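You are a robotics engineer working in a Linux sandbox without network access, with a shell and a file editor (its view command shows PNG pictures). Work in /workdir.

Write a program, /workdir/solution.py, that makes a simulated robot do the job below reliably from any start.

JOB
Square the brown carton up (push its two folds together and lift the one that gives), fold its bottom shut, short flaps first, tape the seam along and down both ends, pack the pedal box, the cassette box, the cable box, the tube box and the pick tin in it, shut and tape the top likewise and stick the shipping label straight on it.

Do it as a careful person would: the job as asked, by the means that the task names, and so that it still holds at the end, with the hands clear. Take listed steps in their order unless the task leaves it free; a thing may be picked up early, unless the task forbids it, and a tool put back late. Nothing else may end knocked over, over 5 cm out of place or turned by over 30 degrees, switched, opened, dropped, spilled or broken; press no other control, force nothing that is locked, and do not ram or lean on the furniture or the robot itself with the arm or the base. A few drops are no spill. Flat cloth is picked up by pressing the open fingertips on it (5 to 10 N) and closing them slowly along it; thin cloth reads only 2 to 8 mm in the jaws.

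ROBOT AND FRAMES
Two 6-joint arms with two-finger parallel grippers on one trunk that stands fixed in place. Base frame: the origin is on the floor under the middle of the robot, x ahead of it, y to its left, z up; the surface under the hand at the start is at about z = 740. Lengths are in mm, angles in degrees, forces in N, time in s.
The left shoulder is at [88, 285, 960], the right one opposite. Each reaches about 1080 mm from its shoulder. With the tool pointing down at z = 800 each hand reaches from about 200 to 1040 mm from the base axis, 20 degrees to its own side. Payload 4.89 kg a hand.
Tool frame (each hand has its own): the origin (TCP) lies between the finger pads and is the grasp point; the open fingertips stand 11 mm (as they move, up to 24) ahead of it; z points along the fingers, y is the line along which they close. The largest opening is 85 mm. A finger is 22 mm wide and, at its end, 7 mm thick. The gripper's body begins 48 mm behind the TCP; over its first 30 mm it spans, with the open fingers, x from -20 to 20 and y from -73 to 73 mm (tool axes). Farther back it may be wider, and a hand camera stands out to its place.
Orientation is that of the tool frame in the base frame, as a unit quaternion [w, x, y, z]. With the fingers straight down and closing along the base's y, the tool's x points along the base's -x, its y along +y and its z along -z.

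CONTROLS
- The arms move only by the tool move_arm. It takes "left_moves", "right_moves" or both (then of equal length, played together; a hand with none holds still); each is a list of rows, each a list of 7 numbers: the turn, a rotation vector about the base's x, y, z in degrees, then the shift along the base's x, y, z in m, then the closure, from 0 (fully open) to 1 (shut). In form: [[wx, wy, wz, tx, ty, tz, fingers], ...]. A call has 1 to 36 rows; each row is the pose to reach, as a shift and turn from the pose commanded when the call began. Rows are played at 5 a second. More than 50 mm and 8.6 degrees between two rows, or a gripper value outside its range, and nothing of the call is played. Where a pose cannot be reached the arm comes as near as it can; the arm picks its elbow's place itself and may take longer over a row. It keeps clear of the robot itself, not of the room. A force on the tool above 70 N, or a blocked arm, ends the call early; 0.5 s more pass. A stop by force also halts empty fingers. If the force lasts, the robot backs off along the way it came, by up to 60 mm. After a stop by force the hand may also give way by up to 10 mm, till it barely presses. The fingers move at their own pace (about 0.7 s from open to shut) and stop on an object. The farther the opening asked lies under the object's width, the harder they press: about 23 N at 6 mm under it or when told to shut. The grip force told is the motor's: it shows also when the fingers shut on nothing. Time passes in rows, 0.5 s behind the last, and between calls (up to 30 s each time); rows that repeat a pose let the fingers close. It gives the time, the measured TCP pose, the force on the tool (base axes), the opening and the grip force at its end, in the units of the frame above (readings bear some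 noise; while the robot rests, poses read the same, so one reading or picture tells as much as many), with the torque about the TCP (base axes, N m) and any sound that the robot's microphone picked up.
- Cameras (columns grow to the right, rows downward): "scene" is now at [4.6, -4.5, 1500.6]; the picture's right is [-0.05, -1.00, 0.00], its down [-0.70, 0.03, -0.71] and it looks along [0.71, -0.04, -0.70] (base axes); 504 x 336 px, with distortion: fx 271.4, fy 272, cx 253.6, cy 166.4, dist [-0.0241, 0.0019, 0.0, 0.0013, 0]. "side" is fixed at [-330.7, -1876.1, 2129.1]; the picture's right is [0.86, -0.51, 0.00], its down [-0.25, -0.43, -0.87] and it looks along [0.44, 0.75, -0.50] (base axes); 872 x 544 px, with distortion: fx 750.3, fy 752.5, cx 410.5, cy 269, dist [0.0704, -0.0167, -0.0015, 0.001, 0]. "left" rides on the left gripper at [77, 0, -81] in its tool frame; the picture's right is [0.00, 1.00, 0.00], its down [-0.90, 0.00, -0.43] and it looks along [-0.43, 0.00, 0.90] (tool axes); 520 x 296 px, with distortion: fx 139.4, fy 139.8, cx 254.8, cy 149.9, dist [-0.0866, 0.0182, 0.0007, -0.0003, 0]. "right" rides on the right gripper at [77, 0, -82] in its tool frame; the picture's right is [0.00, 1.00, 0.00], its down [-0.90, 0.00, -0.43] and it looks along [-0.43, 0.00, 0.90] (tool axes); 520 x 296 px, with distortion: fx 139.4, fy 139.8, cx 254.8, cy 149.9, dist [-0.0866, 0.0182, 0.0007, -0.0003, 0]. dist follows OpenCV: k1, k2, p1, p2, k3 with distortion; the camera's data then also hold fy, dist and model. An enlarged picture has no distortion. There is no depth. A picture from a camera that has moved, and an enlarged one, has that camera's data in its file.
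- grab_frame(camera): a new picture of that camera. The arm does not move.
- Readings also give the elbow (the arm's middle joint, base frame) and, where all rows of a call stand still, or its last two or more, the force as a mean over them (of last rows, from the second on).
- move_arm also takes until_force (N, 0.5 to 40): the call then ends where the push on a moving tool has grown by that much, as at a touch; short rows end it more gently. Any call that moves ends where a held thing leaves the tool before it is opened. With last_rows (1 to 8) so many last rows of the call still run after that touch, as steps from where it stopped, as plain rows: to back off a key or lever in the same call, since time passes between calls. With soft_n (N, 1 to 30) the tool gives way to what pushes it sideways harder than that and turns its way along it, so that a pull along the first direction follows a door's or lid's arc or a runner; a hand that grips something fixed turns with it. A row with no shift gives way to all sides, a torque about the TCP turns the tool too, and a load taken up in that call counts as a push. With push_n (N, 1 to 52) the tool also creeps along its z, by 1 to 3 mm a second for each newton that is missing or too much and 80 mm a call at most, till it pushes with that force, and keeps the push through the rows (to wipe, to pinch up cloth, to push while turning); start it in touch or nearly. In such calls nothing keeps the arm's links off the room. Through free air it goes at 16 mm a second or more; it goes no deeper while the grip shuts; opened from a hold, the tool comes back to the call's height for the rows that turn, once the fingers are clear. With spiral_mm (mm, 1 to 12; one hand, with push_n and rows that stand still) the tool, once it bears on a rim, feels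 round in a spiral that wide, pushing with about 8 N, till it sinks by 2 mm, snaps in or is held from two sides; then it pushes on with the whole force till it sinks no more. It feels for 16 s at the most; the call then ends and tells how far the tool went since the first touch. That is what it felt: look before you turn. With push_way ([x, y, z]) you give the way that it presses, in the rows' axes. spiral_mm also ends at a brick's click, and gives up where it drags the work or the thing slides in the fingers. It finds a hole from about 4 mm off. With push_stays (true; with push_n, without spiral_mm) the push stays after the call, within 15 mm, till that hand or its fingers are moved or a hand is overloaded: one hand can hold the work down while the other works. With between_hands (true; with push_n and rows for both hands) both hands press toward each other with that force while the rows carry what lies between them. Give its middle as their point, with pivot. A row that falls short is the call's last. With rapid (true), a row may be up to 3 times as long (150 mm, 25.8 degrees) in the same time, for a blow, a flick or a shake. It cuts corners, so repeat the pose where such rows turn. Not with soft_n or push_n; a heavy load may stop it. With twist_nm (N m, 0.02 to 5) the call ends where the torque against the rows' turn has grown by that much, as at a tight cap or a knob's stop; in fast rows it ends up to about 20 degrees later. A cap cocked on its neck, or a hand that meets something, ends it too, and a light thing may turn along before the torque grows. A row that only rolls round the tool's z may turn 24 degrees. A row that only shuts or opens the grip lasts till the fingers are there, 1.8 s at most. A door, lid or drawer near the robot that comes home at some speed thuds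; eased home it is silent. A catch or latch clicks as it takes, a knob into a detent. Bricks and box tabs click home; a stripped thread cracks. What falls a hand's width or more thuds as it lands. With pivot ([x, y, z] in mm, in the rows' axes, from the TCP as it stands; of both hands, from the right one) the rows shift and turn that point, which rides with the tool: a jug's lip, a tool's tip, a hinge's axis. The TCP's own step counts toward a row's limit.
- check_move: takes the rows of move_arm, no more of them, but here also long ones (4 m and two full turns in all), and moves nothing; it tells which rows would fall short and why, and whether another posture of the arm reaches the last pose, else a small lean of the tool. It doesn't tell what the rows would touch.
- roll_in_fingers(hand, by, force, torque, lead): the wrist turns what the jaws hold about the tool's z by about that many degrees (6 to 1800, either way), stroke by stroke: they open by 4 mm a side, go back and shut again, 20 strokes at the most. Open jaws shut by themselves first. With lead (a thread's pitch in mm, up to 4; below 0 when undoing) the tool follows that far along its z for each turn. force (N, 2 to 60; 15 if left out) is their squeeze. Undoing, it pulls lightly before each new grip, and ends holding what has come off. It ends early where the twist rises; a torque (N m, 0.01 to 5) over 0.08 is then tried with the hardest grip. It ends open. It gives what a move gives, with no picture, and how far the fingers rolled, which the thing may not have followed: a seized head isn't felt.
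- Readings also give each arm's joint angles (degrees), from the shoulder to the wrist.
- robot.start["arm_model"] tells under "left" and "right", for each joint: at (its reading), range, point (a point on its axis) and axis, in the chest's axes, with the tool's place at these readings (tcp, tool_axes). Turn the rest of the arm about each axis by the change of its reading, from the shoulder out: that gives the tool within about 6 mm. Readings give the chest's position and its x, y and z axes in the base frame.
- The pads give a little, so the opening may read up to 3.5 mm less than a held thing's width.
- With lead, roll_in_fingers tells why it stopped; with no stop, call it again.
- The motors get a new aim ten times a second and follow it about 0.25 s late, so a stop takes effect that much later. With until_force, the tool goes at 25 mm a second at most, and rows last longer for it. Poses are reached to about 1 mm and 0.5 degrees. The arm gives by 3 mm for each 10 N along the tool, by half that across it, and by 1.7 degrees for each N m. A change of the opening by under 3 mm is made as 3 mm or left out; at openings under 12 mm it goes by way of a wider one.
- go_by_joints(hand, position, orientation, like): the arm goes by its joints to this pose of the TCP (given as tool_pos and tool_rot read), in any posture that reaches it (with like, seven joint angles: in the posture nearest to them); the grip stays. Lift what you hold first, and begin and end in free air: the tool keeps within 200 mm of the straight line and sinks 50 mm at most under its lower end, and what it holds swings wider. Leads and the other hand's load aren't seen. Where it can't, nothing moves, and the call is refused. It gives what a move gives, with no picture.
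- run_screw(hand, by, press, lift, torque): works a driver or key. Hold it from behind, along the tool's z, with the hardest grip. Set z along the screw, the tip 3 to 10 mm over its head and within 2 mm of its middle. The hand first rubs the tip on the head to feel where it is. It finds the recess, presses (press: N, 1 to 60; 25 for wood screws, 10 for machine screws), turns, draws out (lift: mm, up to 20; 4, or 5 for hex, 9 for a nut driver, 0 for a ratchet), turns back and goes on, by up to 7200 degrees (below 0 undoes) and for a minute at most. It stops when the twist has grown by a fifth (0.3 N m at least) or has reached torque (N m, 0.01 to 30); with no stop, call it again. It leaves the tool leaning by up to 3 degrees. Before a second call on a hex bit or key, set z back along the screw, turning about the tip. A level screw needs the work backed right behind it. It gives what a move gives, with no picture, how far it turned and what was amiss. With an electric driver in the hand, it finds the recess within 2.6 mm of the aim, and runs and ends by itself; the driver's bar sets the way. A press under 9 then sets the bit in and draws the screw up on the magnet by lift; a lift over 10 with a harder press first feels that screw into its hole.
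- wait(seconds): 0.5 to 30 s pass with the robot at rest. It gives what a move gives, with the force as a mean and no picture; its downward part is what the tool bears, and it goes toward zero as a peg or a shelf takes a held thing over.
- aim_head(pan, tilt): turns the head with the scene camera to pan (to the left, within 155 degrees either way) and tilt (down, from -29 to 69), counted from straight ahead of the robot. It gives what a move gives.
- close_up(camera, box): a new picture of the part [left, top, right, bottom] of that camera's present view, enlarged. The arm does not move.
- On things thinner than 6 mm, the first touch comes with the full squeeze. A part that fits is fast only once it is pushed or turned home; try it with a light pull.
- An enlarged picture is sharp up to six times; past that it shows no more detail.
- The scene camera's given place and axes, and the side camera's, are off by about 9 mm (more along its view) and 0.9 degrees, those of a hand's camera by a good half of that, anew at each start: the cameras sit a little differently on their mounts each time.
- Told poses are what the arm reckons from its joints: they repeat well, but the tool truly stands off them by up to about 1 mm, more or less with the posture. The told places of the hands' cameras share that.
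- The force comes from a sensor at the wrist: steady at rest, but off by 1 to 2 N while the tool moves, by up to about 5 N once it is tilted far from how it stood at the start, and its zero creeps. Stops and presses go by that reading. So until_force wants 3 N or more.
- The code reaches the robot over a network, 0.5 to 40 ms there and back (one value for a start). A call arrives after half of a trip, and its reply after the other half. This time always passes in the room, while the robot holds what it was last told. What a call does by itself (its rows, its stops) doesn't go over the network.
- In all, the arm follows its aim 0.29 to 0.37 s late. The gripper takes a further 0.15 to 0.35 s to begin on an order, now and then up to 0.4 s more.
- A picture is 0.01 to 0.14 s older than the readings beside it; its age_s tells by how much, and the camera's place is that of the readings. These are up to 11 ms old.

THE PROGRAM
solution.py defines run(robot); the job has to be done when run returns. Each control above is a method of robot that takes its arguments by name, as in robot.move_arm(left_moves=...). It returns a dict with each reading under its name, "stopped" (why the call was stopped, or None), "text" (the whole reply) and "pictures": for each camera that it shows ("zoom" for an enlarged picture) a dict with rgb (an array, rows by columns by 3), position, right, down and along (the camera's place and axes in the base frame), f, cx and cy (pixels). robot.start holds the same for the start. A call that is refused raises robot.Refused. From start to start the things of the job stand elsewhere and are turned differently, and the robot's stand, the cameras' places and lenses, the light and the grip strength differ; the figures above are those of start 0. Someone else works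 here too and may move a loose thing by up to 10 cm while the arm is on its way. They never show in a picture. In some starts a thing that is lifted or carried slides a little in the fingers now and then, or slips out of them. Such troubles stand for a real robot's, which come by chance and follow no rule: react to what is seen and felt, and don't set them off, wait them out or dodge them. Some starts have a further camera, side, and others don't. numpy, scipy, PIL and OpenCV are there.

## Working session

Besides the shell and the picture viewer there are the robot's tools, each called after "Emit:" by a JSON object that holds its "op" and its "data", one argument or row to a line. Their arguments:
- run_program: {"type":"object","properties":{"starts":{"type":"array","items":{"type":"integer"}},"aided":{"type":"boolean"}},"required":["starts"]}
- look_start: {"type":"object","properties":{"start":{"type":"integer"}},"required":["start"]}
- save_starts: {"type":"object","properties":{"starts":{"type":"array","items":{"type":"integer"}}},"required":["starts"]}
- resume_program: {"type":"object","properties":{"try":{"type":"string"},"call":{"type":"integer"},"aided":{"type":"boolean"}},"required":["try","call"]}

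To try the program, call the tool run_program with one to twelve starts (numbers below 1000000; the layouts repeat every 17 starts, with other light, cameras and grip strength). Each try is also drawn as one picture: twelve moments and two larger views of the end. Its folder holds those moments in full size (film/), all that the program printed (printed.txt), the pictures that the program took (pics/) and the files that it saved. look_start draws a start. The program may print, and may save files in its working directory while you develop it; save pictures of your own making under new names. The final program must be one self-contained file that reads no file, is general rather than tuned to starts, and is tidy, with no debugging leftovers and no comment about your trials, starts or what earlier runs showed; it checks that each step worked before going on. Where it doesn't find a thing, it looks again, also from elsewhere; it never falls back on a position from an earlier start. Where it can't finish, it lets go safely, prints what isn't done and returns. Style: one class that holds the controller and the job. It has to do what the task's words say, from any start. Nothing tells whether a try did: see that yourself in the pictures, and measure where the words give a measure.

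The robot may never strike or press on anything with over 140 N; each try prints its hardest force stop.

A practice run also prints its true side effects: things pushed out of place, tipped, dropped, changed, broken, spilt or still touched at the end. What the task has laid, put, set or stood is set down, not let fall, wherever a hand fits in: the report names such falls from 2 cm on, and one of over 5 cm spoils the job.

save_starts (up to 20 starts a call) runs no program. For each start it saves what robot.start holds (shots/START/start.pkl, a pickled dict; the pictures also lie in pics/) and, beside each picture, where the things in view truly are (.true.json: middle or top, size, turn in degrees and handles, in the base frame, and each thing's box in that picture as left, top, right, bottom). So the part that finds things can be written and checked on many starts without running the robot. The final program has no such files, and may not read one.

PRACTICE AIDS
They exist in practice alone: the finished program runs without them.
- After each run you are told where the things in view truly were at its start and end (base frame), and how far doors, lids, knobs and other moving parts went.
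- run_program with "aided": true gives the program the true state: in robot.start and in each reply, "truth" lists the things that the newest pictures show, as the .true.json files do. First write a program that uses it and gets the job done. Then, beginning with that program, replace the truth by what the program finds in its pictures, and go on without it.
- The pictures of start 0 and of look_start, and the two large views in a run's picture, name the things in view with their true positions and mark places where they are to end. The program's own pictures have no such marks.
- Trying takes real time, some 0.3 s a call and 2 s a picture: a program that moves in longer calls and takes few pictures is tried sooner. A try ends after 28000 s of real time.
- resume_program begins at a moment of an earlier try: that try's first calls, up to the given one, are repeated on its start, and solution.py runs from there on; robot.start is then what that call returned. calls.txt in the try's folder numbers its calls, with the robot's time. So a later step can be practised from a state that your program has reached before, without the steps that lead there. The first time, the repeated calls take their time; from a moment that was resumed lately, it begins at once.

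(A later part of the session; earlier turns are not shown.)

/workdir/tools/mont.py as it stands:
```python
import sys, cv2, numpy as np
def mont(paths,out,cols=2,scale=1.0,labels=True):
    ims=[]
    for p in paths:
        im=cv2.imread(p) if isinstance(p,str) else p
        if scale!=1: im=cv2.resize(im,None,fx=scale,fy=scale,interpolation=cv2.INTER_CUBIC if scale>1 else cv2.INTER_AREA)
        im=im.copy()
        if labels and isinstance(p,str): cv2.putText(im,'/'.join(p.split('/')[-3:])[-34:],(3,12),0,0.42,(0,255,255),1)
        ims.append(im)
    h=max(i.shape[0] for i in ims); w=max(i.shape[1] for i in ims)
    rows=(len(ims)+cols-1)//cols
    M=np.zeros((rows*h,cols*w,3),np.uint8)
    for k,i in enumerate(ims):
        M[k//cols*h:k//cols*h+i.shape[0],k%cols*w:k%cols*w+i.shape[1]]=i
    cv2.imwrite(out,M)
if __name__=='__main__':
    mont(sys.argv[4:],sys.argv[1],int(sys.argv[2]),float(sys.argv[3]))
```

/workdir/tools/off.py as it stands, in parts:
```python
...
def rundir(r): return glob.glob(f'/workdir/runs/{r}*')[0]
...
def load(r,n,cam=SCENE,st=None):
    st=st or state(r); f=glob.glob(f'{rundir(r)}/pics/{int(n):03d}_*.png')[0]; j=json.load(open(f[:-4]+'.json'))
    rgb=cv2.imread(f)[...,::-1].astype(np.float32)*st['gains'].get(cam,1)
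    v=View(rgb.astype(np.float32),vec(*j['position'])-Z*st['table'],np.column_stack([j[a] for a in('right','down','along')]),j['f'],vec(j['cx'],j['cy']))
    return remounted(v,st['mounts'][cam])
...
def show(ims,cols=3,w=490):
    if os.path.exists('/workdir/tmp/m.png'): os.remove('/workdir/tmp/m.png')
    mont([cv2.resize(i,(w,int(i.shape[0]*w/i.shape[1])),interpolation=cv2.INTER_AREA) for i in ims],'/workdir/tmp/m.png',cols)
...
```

View /workdir/tmp/m1.png

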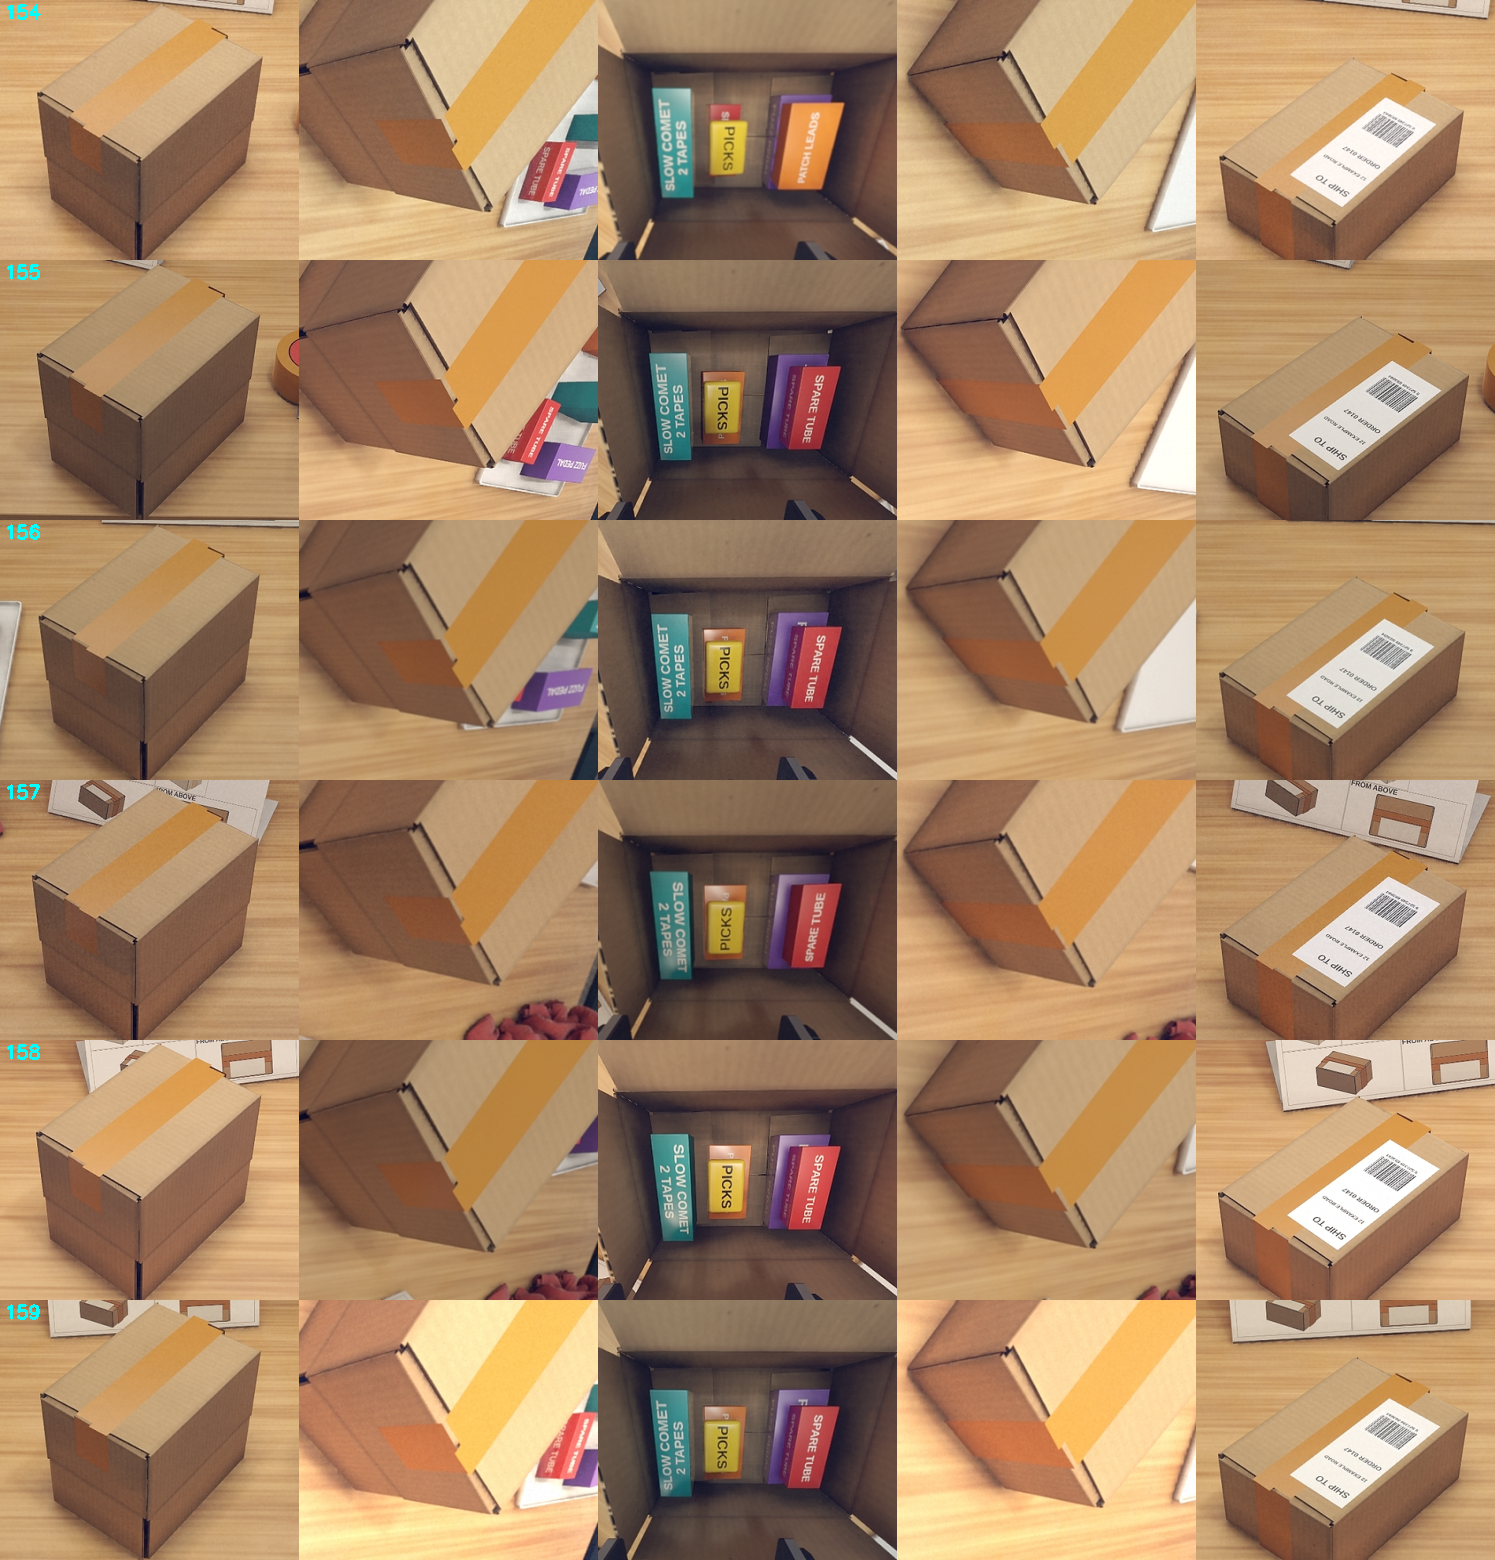

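View /workdir/tmp/m2.png

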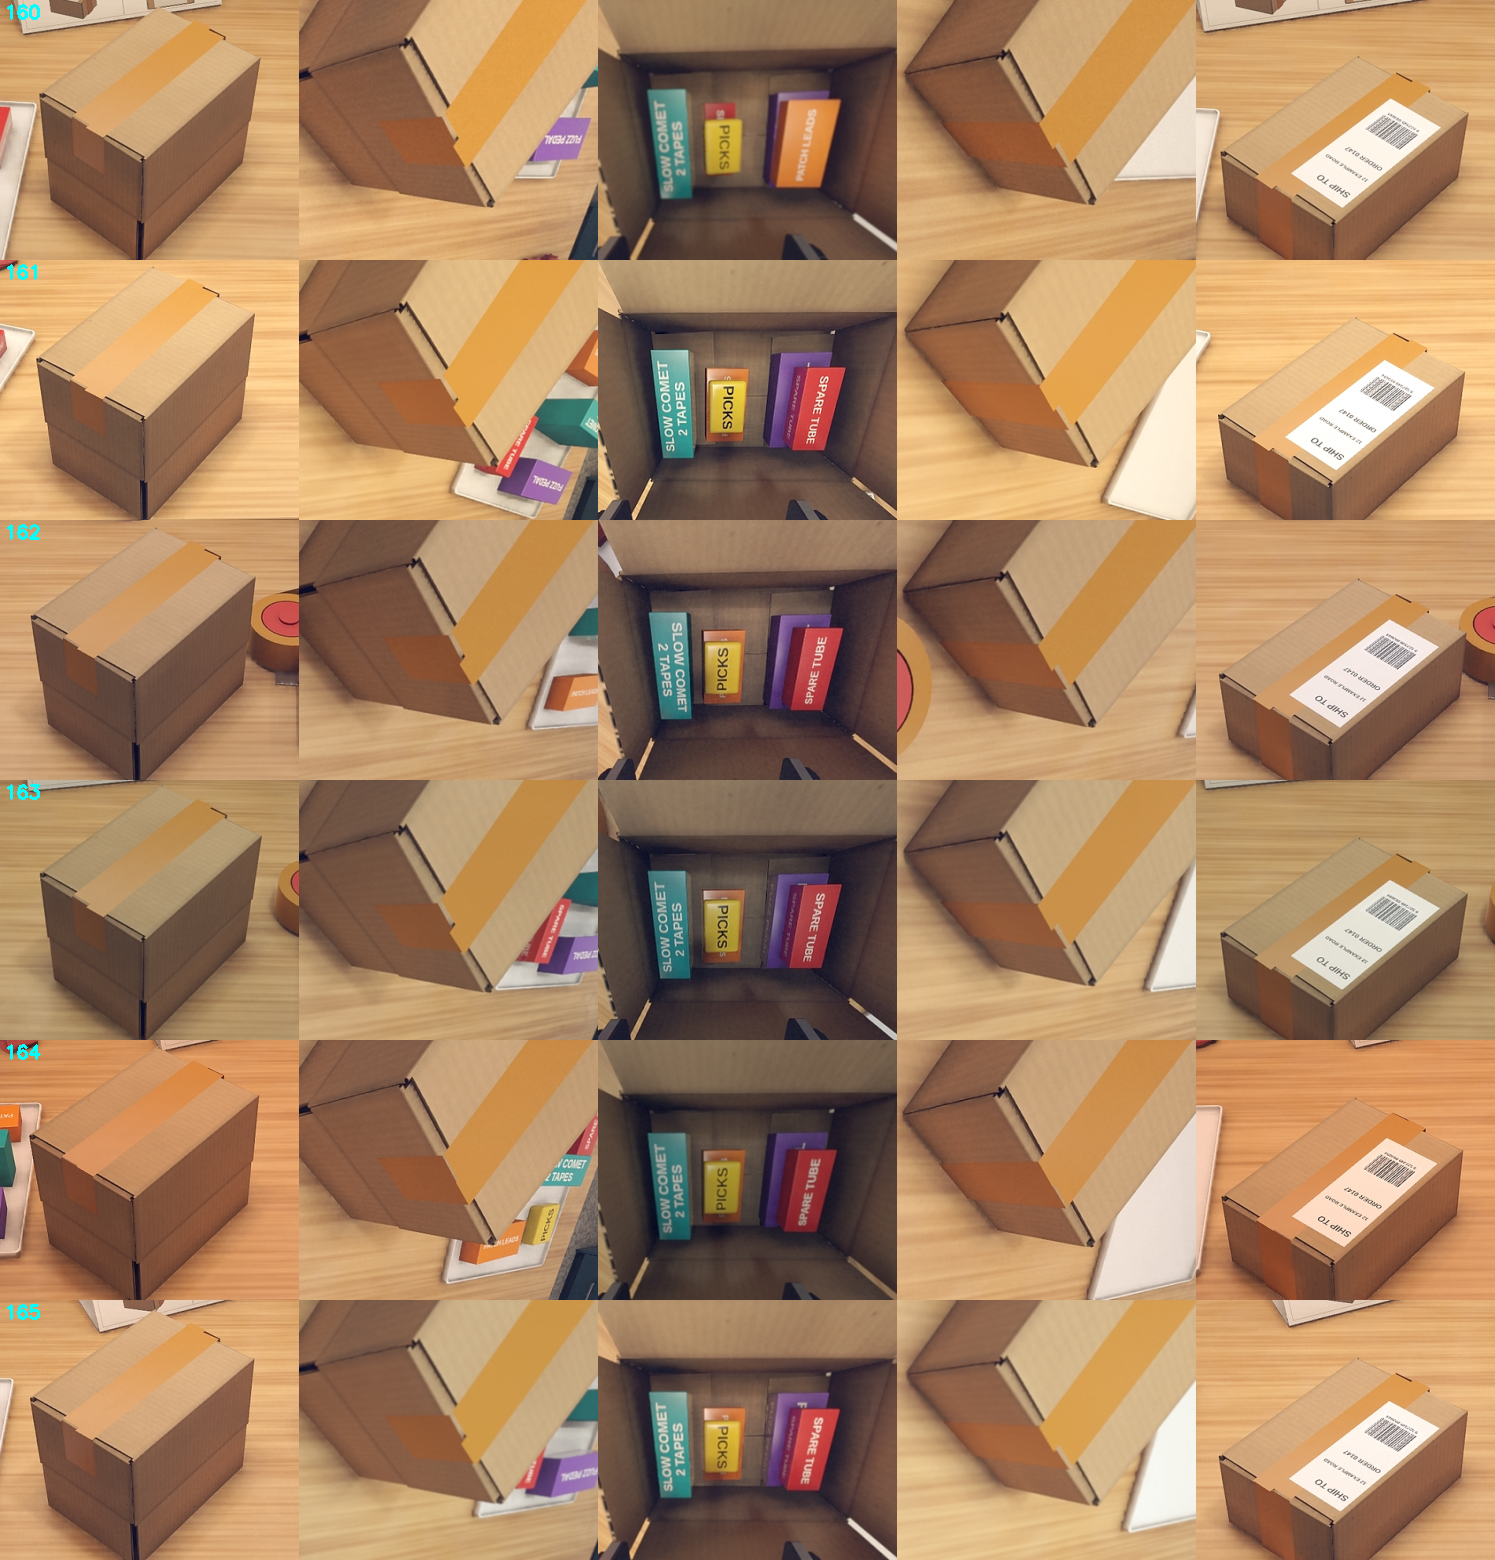

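```bash
cd /workdir && grep -n "do not get round\|is not in the fingers" -B22 -A6 src/3_job.py | sed -n 1,75p | cut -c1-150; sed -n '/def pack(self/,/^    def [a-z_]*(self/p' src/3_job.py; sed -n '/def pack_item(self/,/^    def [a-z_]*(self/p' src/3_job.py
```

```text
316-        carton = self.approach_carton(lambda seen: self.move(
317-            frame=seen, **{hand: [astride(hand, up=90), astride(hand, up=55)] for hand in SIDE}), LEFT, RIGHT)
318-        if not self.move([astride(LEFT)], [astride(RIGHT)], carton, step=20, until_force=8):
319-            raise RuntimeError("the fingers do not get astride the long flaps")
320-        self.grip(SHUT, LEFT, RIGHT)
321-        self.go(RIGHT, *(astride(RIGHT, angle, 0, SHUT) for angle in (*np.linspace(0, 75, 11), 66, 56, 47, SPLAY)),
322-                frame=carton)
323-        self.grip(30, RIGHT)
324-        self.go(RIGHT, astride(RIGHT, SPLAY, 65), frame=carton)
325-        self.grip(30, LEFT)
326-        self.go(LEFT, astride(LEFT, up=65), frame=carton)
327-        self.park(LEFT, RIGHT)
328-
329-    # ------------------------------------------------------------------------------------- taping
330-
331-    def approach_gun(self, hover):
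332-        place = self.approach(GUN, hover, RIGHT)
333-        self.gun_home = self.gun_home or place
334-        return place
335-
336-    def grip_handle(self, grip):
337-        if not self.go(RIGHT, grip, step=15, until_force=12):
338:            raise RuntimeError("the fingers do not get round the tape gun's handle")
339-        self.grip(8, RIGHT)
340-        if not 12 < self.pose(RIGHT).opening < 28:
341:            raise RuntimeError("the tape gun's handle is not in the fingers")
342-
343-    def turn_gun(self, goal_of):
344-        """Slide the tape gun round on the table, from where it is found to the place that follows from that."""
345-        def upright(place, up=0.0):
346-            return placed(place, Pose(vec(25, 0, 2 + up), down()))
347-
--
602-            self.go(LEFT, Pose(eye, down(carton.yaw + yaw), OPEN), Pose())
603-            view = self.look(LEFT, at(carton, (*point[:2], 30)), 520)
604-            views.append(seen_from(carton, without_tools(view, self.places)))
605-        return views
606-
607-    def inspect(self, point, items=ITEMS):
608-        """Note how the items lie that show around a point of the carton's frame."""
609-        views = self.look_down(point)
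610-        for item in items:
611-            known = self.boxes.get(item.name)
612-            box = known and box_nearby(views, known) or spot_in_space(views, item)
613-            if box:
614-                self.boxes[item.name] = box
615-
616-    def on_tray(self, item, grasp):
617-        """The hand's pose with an item at its place on the tray."""
618-        (x, y, _), yaw = self.places[item.name]
619-        return placed(Place(vec(x, y, TRAY_FLOOR), wrap(yaw, 180)), grasp.grip)
620-
621-    def lift_item(self, item, grasp, pose):
622-        """Take an item from just above it, and lift it higher than the flaps."""
623-        if not self.go(LEFT, pose, step=10, until_force=8):
624:            raise RuntimeError(f"the fingers do not get round the {item.name}")
625-        self.grip(grasp.size[1] - 8, LEFT)
626-        if abs(self.pose(LEFT).opening - grasp.size[1]) > 5:
627:            raise RuntimeError(f"the {item.name} is not in the fingers")
628-        self.loads[LEFT] = Load(item.name, self.on_tray(item, grasp))
629-        self.go(LEFT, self.off(LEFT, Z * 10), self.off(LEFT, Z * 35), self.off(LEFT, Z * 125),
630-                Pose(reachable(LEFT, pose.p, OVER_FLAPS + grasp.grip.p[2], pose.R)))
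631-        return grasp
632-
633-    def pick(self, item):
--
703-            self.stow(item, grasp)
704-
705-    def pack(self):
706-        self.attempt(self.splay_near_flap)
707-        for item in ITEMS:
708-            self.attempt(self.pack_item, item, iter([self.pick] + 6 * [self.retrieve]), tries=7)
709-
710-    # ---------------------------------------------------------------------------------- the label
711-
    def pack(self):
        self.attempt(self.splay_near_flap)
        for item in ITEMS:
            self.attempt(self.pack_item, item, iter([self.pick] + 6 * [self.retrieve]), tries=7)

    # ---------------------------------------------------------------------------------- the label

    def take_label(self):
    def pack_item(self, item, ways_to_take):
        self.centre_carton()
        grasp = next(ways_to_take)(item)
        if grasp:
            self.stow(item, grasp)

    def pack(self):
```

```bash
cd /workdir && python3 - <<'E'
import sys; sys.path.insert(0,'tools')
from off import *
ims=[]
for r in ('135_start154','135_start160'):
    d=rundir(r); fs=sorted(glob.glob(d+'/pics/*_left.png')); J=[json.load(open(f[:-4]+'.json')) for f in fs]
    sel=[(f,j) for f,j in zip(fs,J) if int(os.path.basename(f)[:3])>260]
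    print(r,[(os.path.basename(f)[:3],tuple(int(x) for x in j['position'])) for f,j in sel])
E
```

```text
135_start154 [('304', (709, -73, 1039)), ('307', (618, 5, 1039)), ('310', (704, 46, 1039)), ('331', (712, -74, 1039)), ('334', (622, 4, 1039)), ('337', (708, 44, 1039)), ('357', (712, -74, 1040)), ('360', (621, 3, 1041)), ('363', (707, 43, 1040)), ('366', (631, 1, 1040)), ('370', (540, 80, 1039)), ('373', (627, 120, 1040)), ('376', (736, 362, 1040)), ('379', (645, 441, 1040)), ('382', (731, 481, 1040)), ('385', (749, 370, 1040)), ('388', (658, 449, 1040)), ('391', (744, 488, 1041)), ('406', (712, -75, 1039)), ('409', (621, 2, 1039)), ('412', (706, 43, 1039)), ('433', (712, -75, 1039)), ('437', (622, 3, 1040)), ('440', (708, 43, 1040)), ('461', (712, -74, 1039)), ('464', (621, 3, 1039)), ('467', (707, 43, 1039))]
135_start160 [('334', (708, -77, 1040)), ('337', (619, 1, 1040)), ('340', (705, 40, 1040)), ('362', (712, -80, 1040)), ('365', (622, 0, 1040)), ('368', (708, 38, 1040)), ('388', (711, -81, 1040)), ('391', (622, 0, 1040)), ('394', (708, 38, 1040)), ('397', (628, -5, 1040)), ('400', (540, 73, 1040)), ('403', (626, 113, 1041)), ('406', (659, 240, 1040)), ('409', (569, 321, 1040)), ('412', (657, 359, 1041)), ('416', (673, 247, 1041)), ('419', (583, 326, 1040)), ('422', (669, 366, 1040)), ('437', (712, -81, 1039)), ('440', (622, -1, 1040)), ('443', (709, 37, 1040)), ('464', (712, -81, 1040)), ('467', (622, -1, 1040)), ('470', (709, 38, 1040)), ('491', (714, -79, 1040)), ('494', (624, 0, 1040)), ('497', (710, 39, 1040))]
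```

```bash
cd /workdir && python3 - <<'E'
import sys; sys.path.insert(0,'tools')
from off import *
ims=[]
def get(r,n):
    d=rundir(r); f=sorted(glob.glob(d+f'/pics/{n:03d}_*.png')+glob.glob(d+f'/pics/{n+1:03d}_*.png'))[-1]
    im=cv2.imread(f); im=(255*(im/255.)**.8).astype(np.uint8); im=cv2.resize(im,(370,210)); cv2.putText(im,r[-3:]+':'+str(n),(4,16),0,.5,(255,255,0),2); return im
for r,ns in (('135_start154',(357,376,406,433)),('135_start160',(388,406,437,464))):
    ims+=[get(r,n) for n in ns]
show(ims,4,370)
for r in ('135_start156','135_start161'):
    d=rundir(r); fs=sorted(glob.glob(d+'/pics/*_left.png')); J=[json.load(open(f[:-4]+'.json')) for f in fs]
    print(r,[(os.path.basename(f)[:3],int(j['position'][1])) for f,j in zip(fs,J) if int(os.path.basename(f)[:3])>260 and j['position'][1]>150])
E
sed -n '/def pick(self/,/^    def stow/p' src/3_job.py | cut -c1-140 | head -50
```

```text
135_start156 [('386', 255), ('389', 335), ('392', 373), ('395', 256), ('398', 336), ('401', 374)]
135_start161 [('423', 250), ('426', 330), ('429', 367), ('432', 254), ('435', 335), ('439', 372)]
    def pick(self, item):
        """Take an item that stands on the tray."""
        grasp = grasp_on(item.size, item.depth, 16)

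        def hover(place):
            pose = self.on_tray(item, grasp)
            self.go(LEFT, pose._replace(p=reachable(LEFT, place.p, 220)), shifted(pose, Z * (item.depth + 60)), Pose())

        self.find(item.name)
        self.approach(item.name, hover, LEFT)
        self.go(LEFT, self.off(LEFT, -Z * 45))
        return self.lift_item(item, grasp, self.on_tray(item, grasp))

    def locate(self, item):
        """Look for a fallen item, in the carton first; gives how it lies, in the carton's frame."""
        carton, last = self.places[CARTON], self.places[item.name].p
        view = without_tools(self.look(SCENE, MIDDLE, 1300), self.places)
        glimpses = [middle_of(view, patch, 30) for patch in blobs(coloured(view.rgb, item.colour), 3)]
        glimpses.sort(key=lambda point: np.linalg.norm(point - (carton.p + last) / 2))
        self.boxes.pop(item.name, None)
        for point in (carton.p, *glimpses, last, *at(carton, outline(170, 200, 200)[::2])):
            self.inspect((point - carton.p) @ rot(Z, carton.yaw))
            if item.name in self.boxes:
                if not is_inside(self.boxes[item.name].p):
                    self.inspect(self.boxes[item.name].p)
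                return self.boxes[item.name]
        raise RuntimeError(f"the {item.name} is nowhere to be seen")

    def retrieve(self, item):
        """Take an item from wherever it has fallen; None if it lies well in the carton, out of the fingers' reach."""
        carton, box = self.places[CARTON], self.locate(item)
        others = [other for other in self.boxes.values() if other is not box]
        room, grasp, pose = best_grasp(box, others, 2 - carton.yaw)
        if room < -1 and is_packed(box):
            self.park(LEFT)
            return None
        del self.boxes[item.name]
        pose = placed(carton, pose)
        self.go(LEFT, pose._replace(p=reachable(LEFT, raised(pose, 230).p, 230, pose.R)),
                raised(pose, max(140, pose.p[2] + 45)))
        return self.lift_item(item, grasp, pose)

    def stow(self, item, grasp):
```

View /workdir/tmp/m.png

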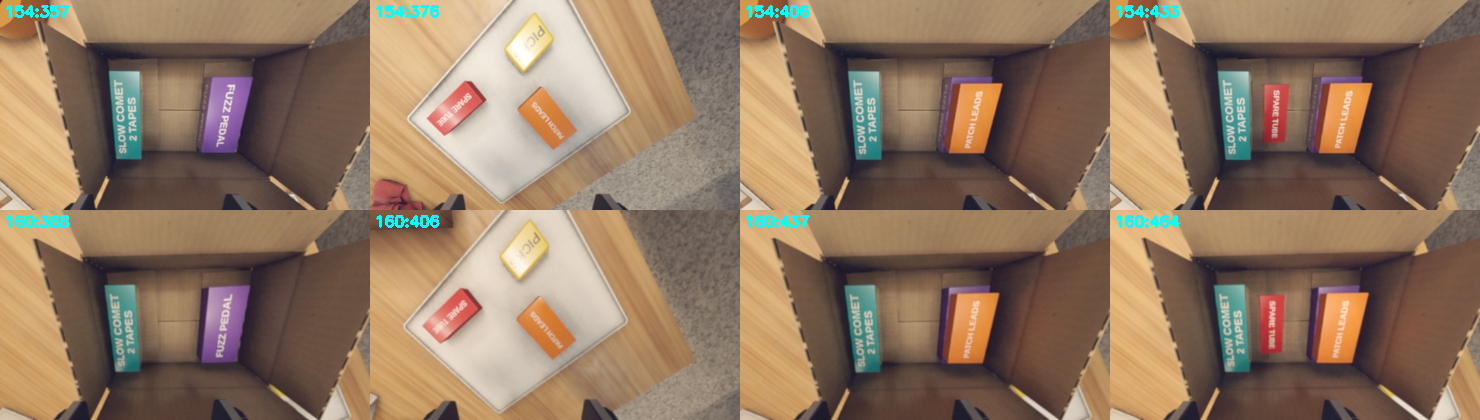

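```bash
cd /workdir && python3 - <<'E'
import sys; sys.path.insert(0,'tools')
from off import *
ims=[]
for r,n,name in (('135_start154',366,'cable'),('135_start160',397,'cable'),('135_start156',386,'tube'),('135_start161',423,'tin')):
    d=rundir(r); fs=sorted(glob.glob(d+'/pics/*_zoom.png'))
    sc=[f for f in fs if json.load(open(f[:-4]+'.json'))['position'][2]>1400 and int(os.path.basename(f)[:3])<=n+8]
    for f in sc[-5:]:
        im=cv2.imread(f); im=(255*(im/255.)**.8).astype(np.uint8); im=cv2.resize(im,(296,197),interpolation=cv2.INTER_AREA); cv2.putText(im,r[-3:]+':'+os.path.basename(f)[:3],(4,16),0,.5,(255,255,0),2); ims.append(im)
show(ims,5,296)
E
```

```text
(no output)
```

View /workdir/tmp/m.png

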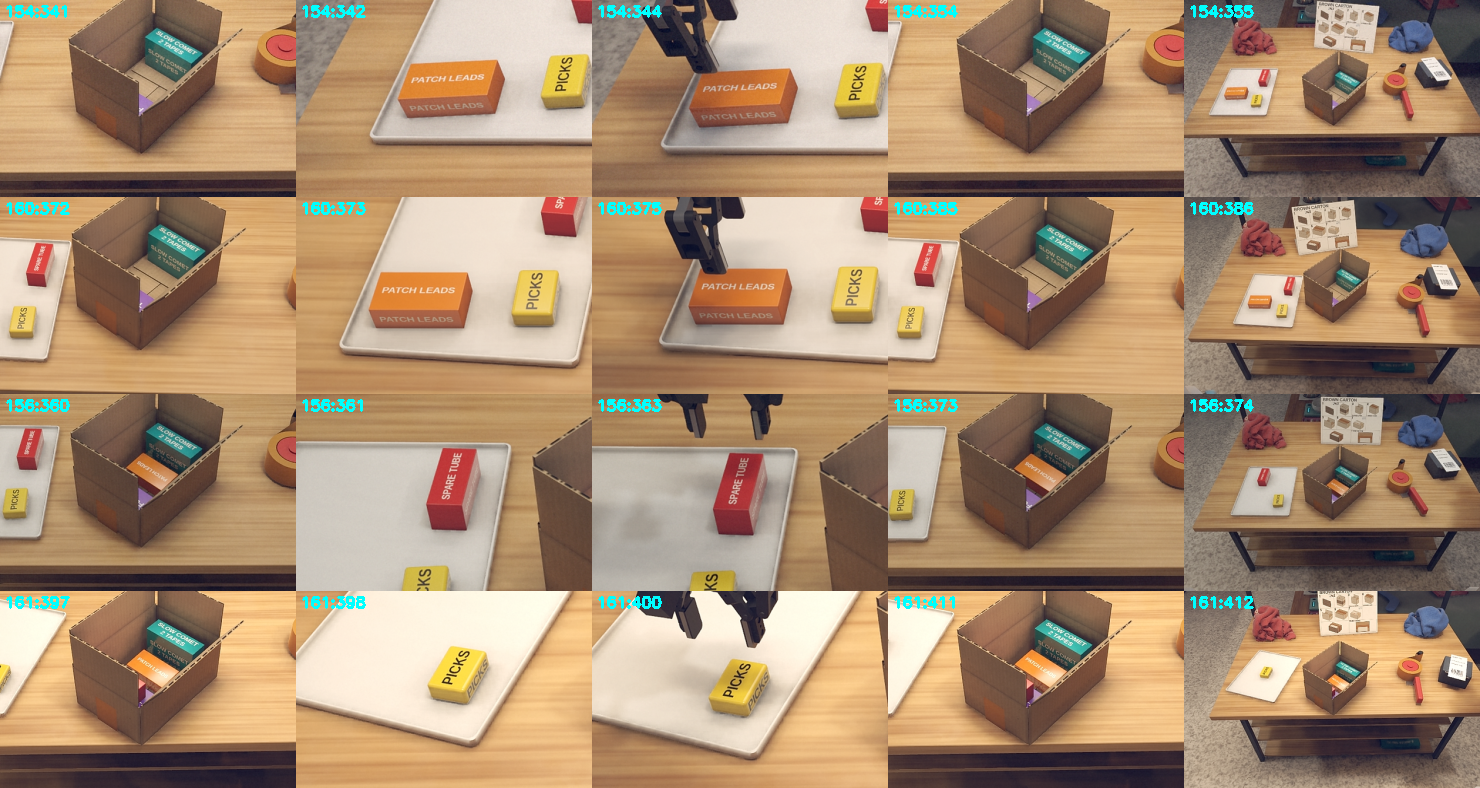

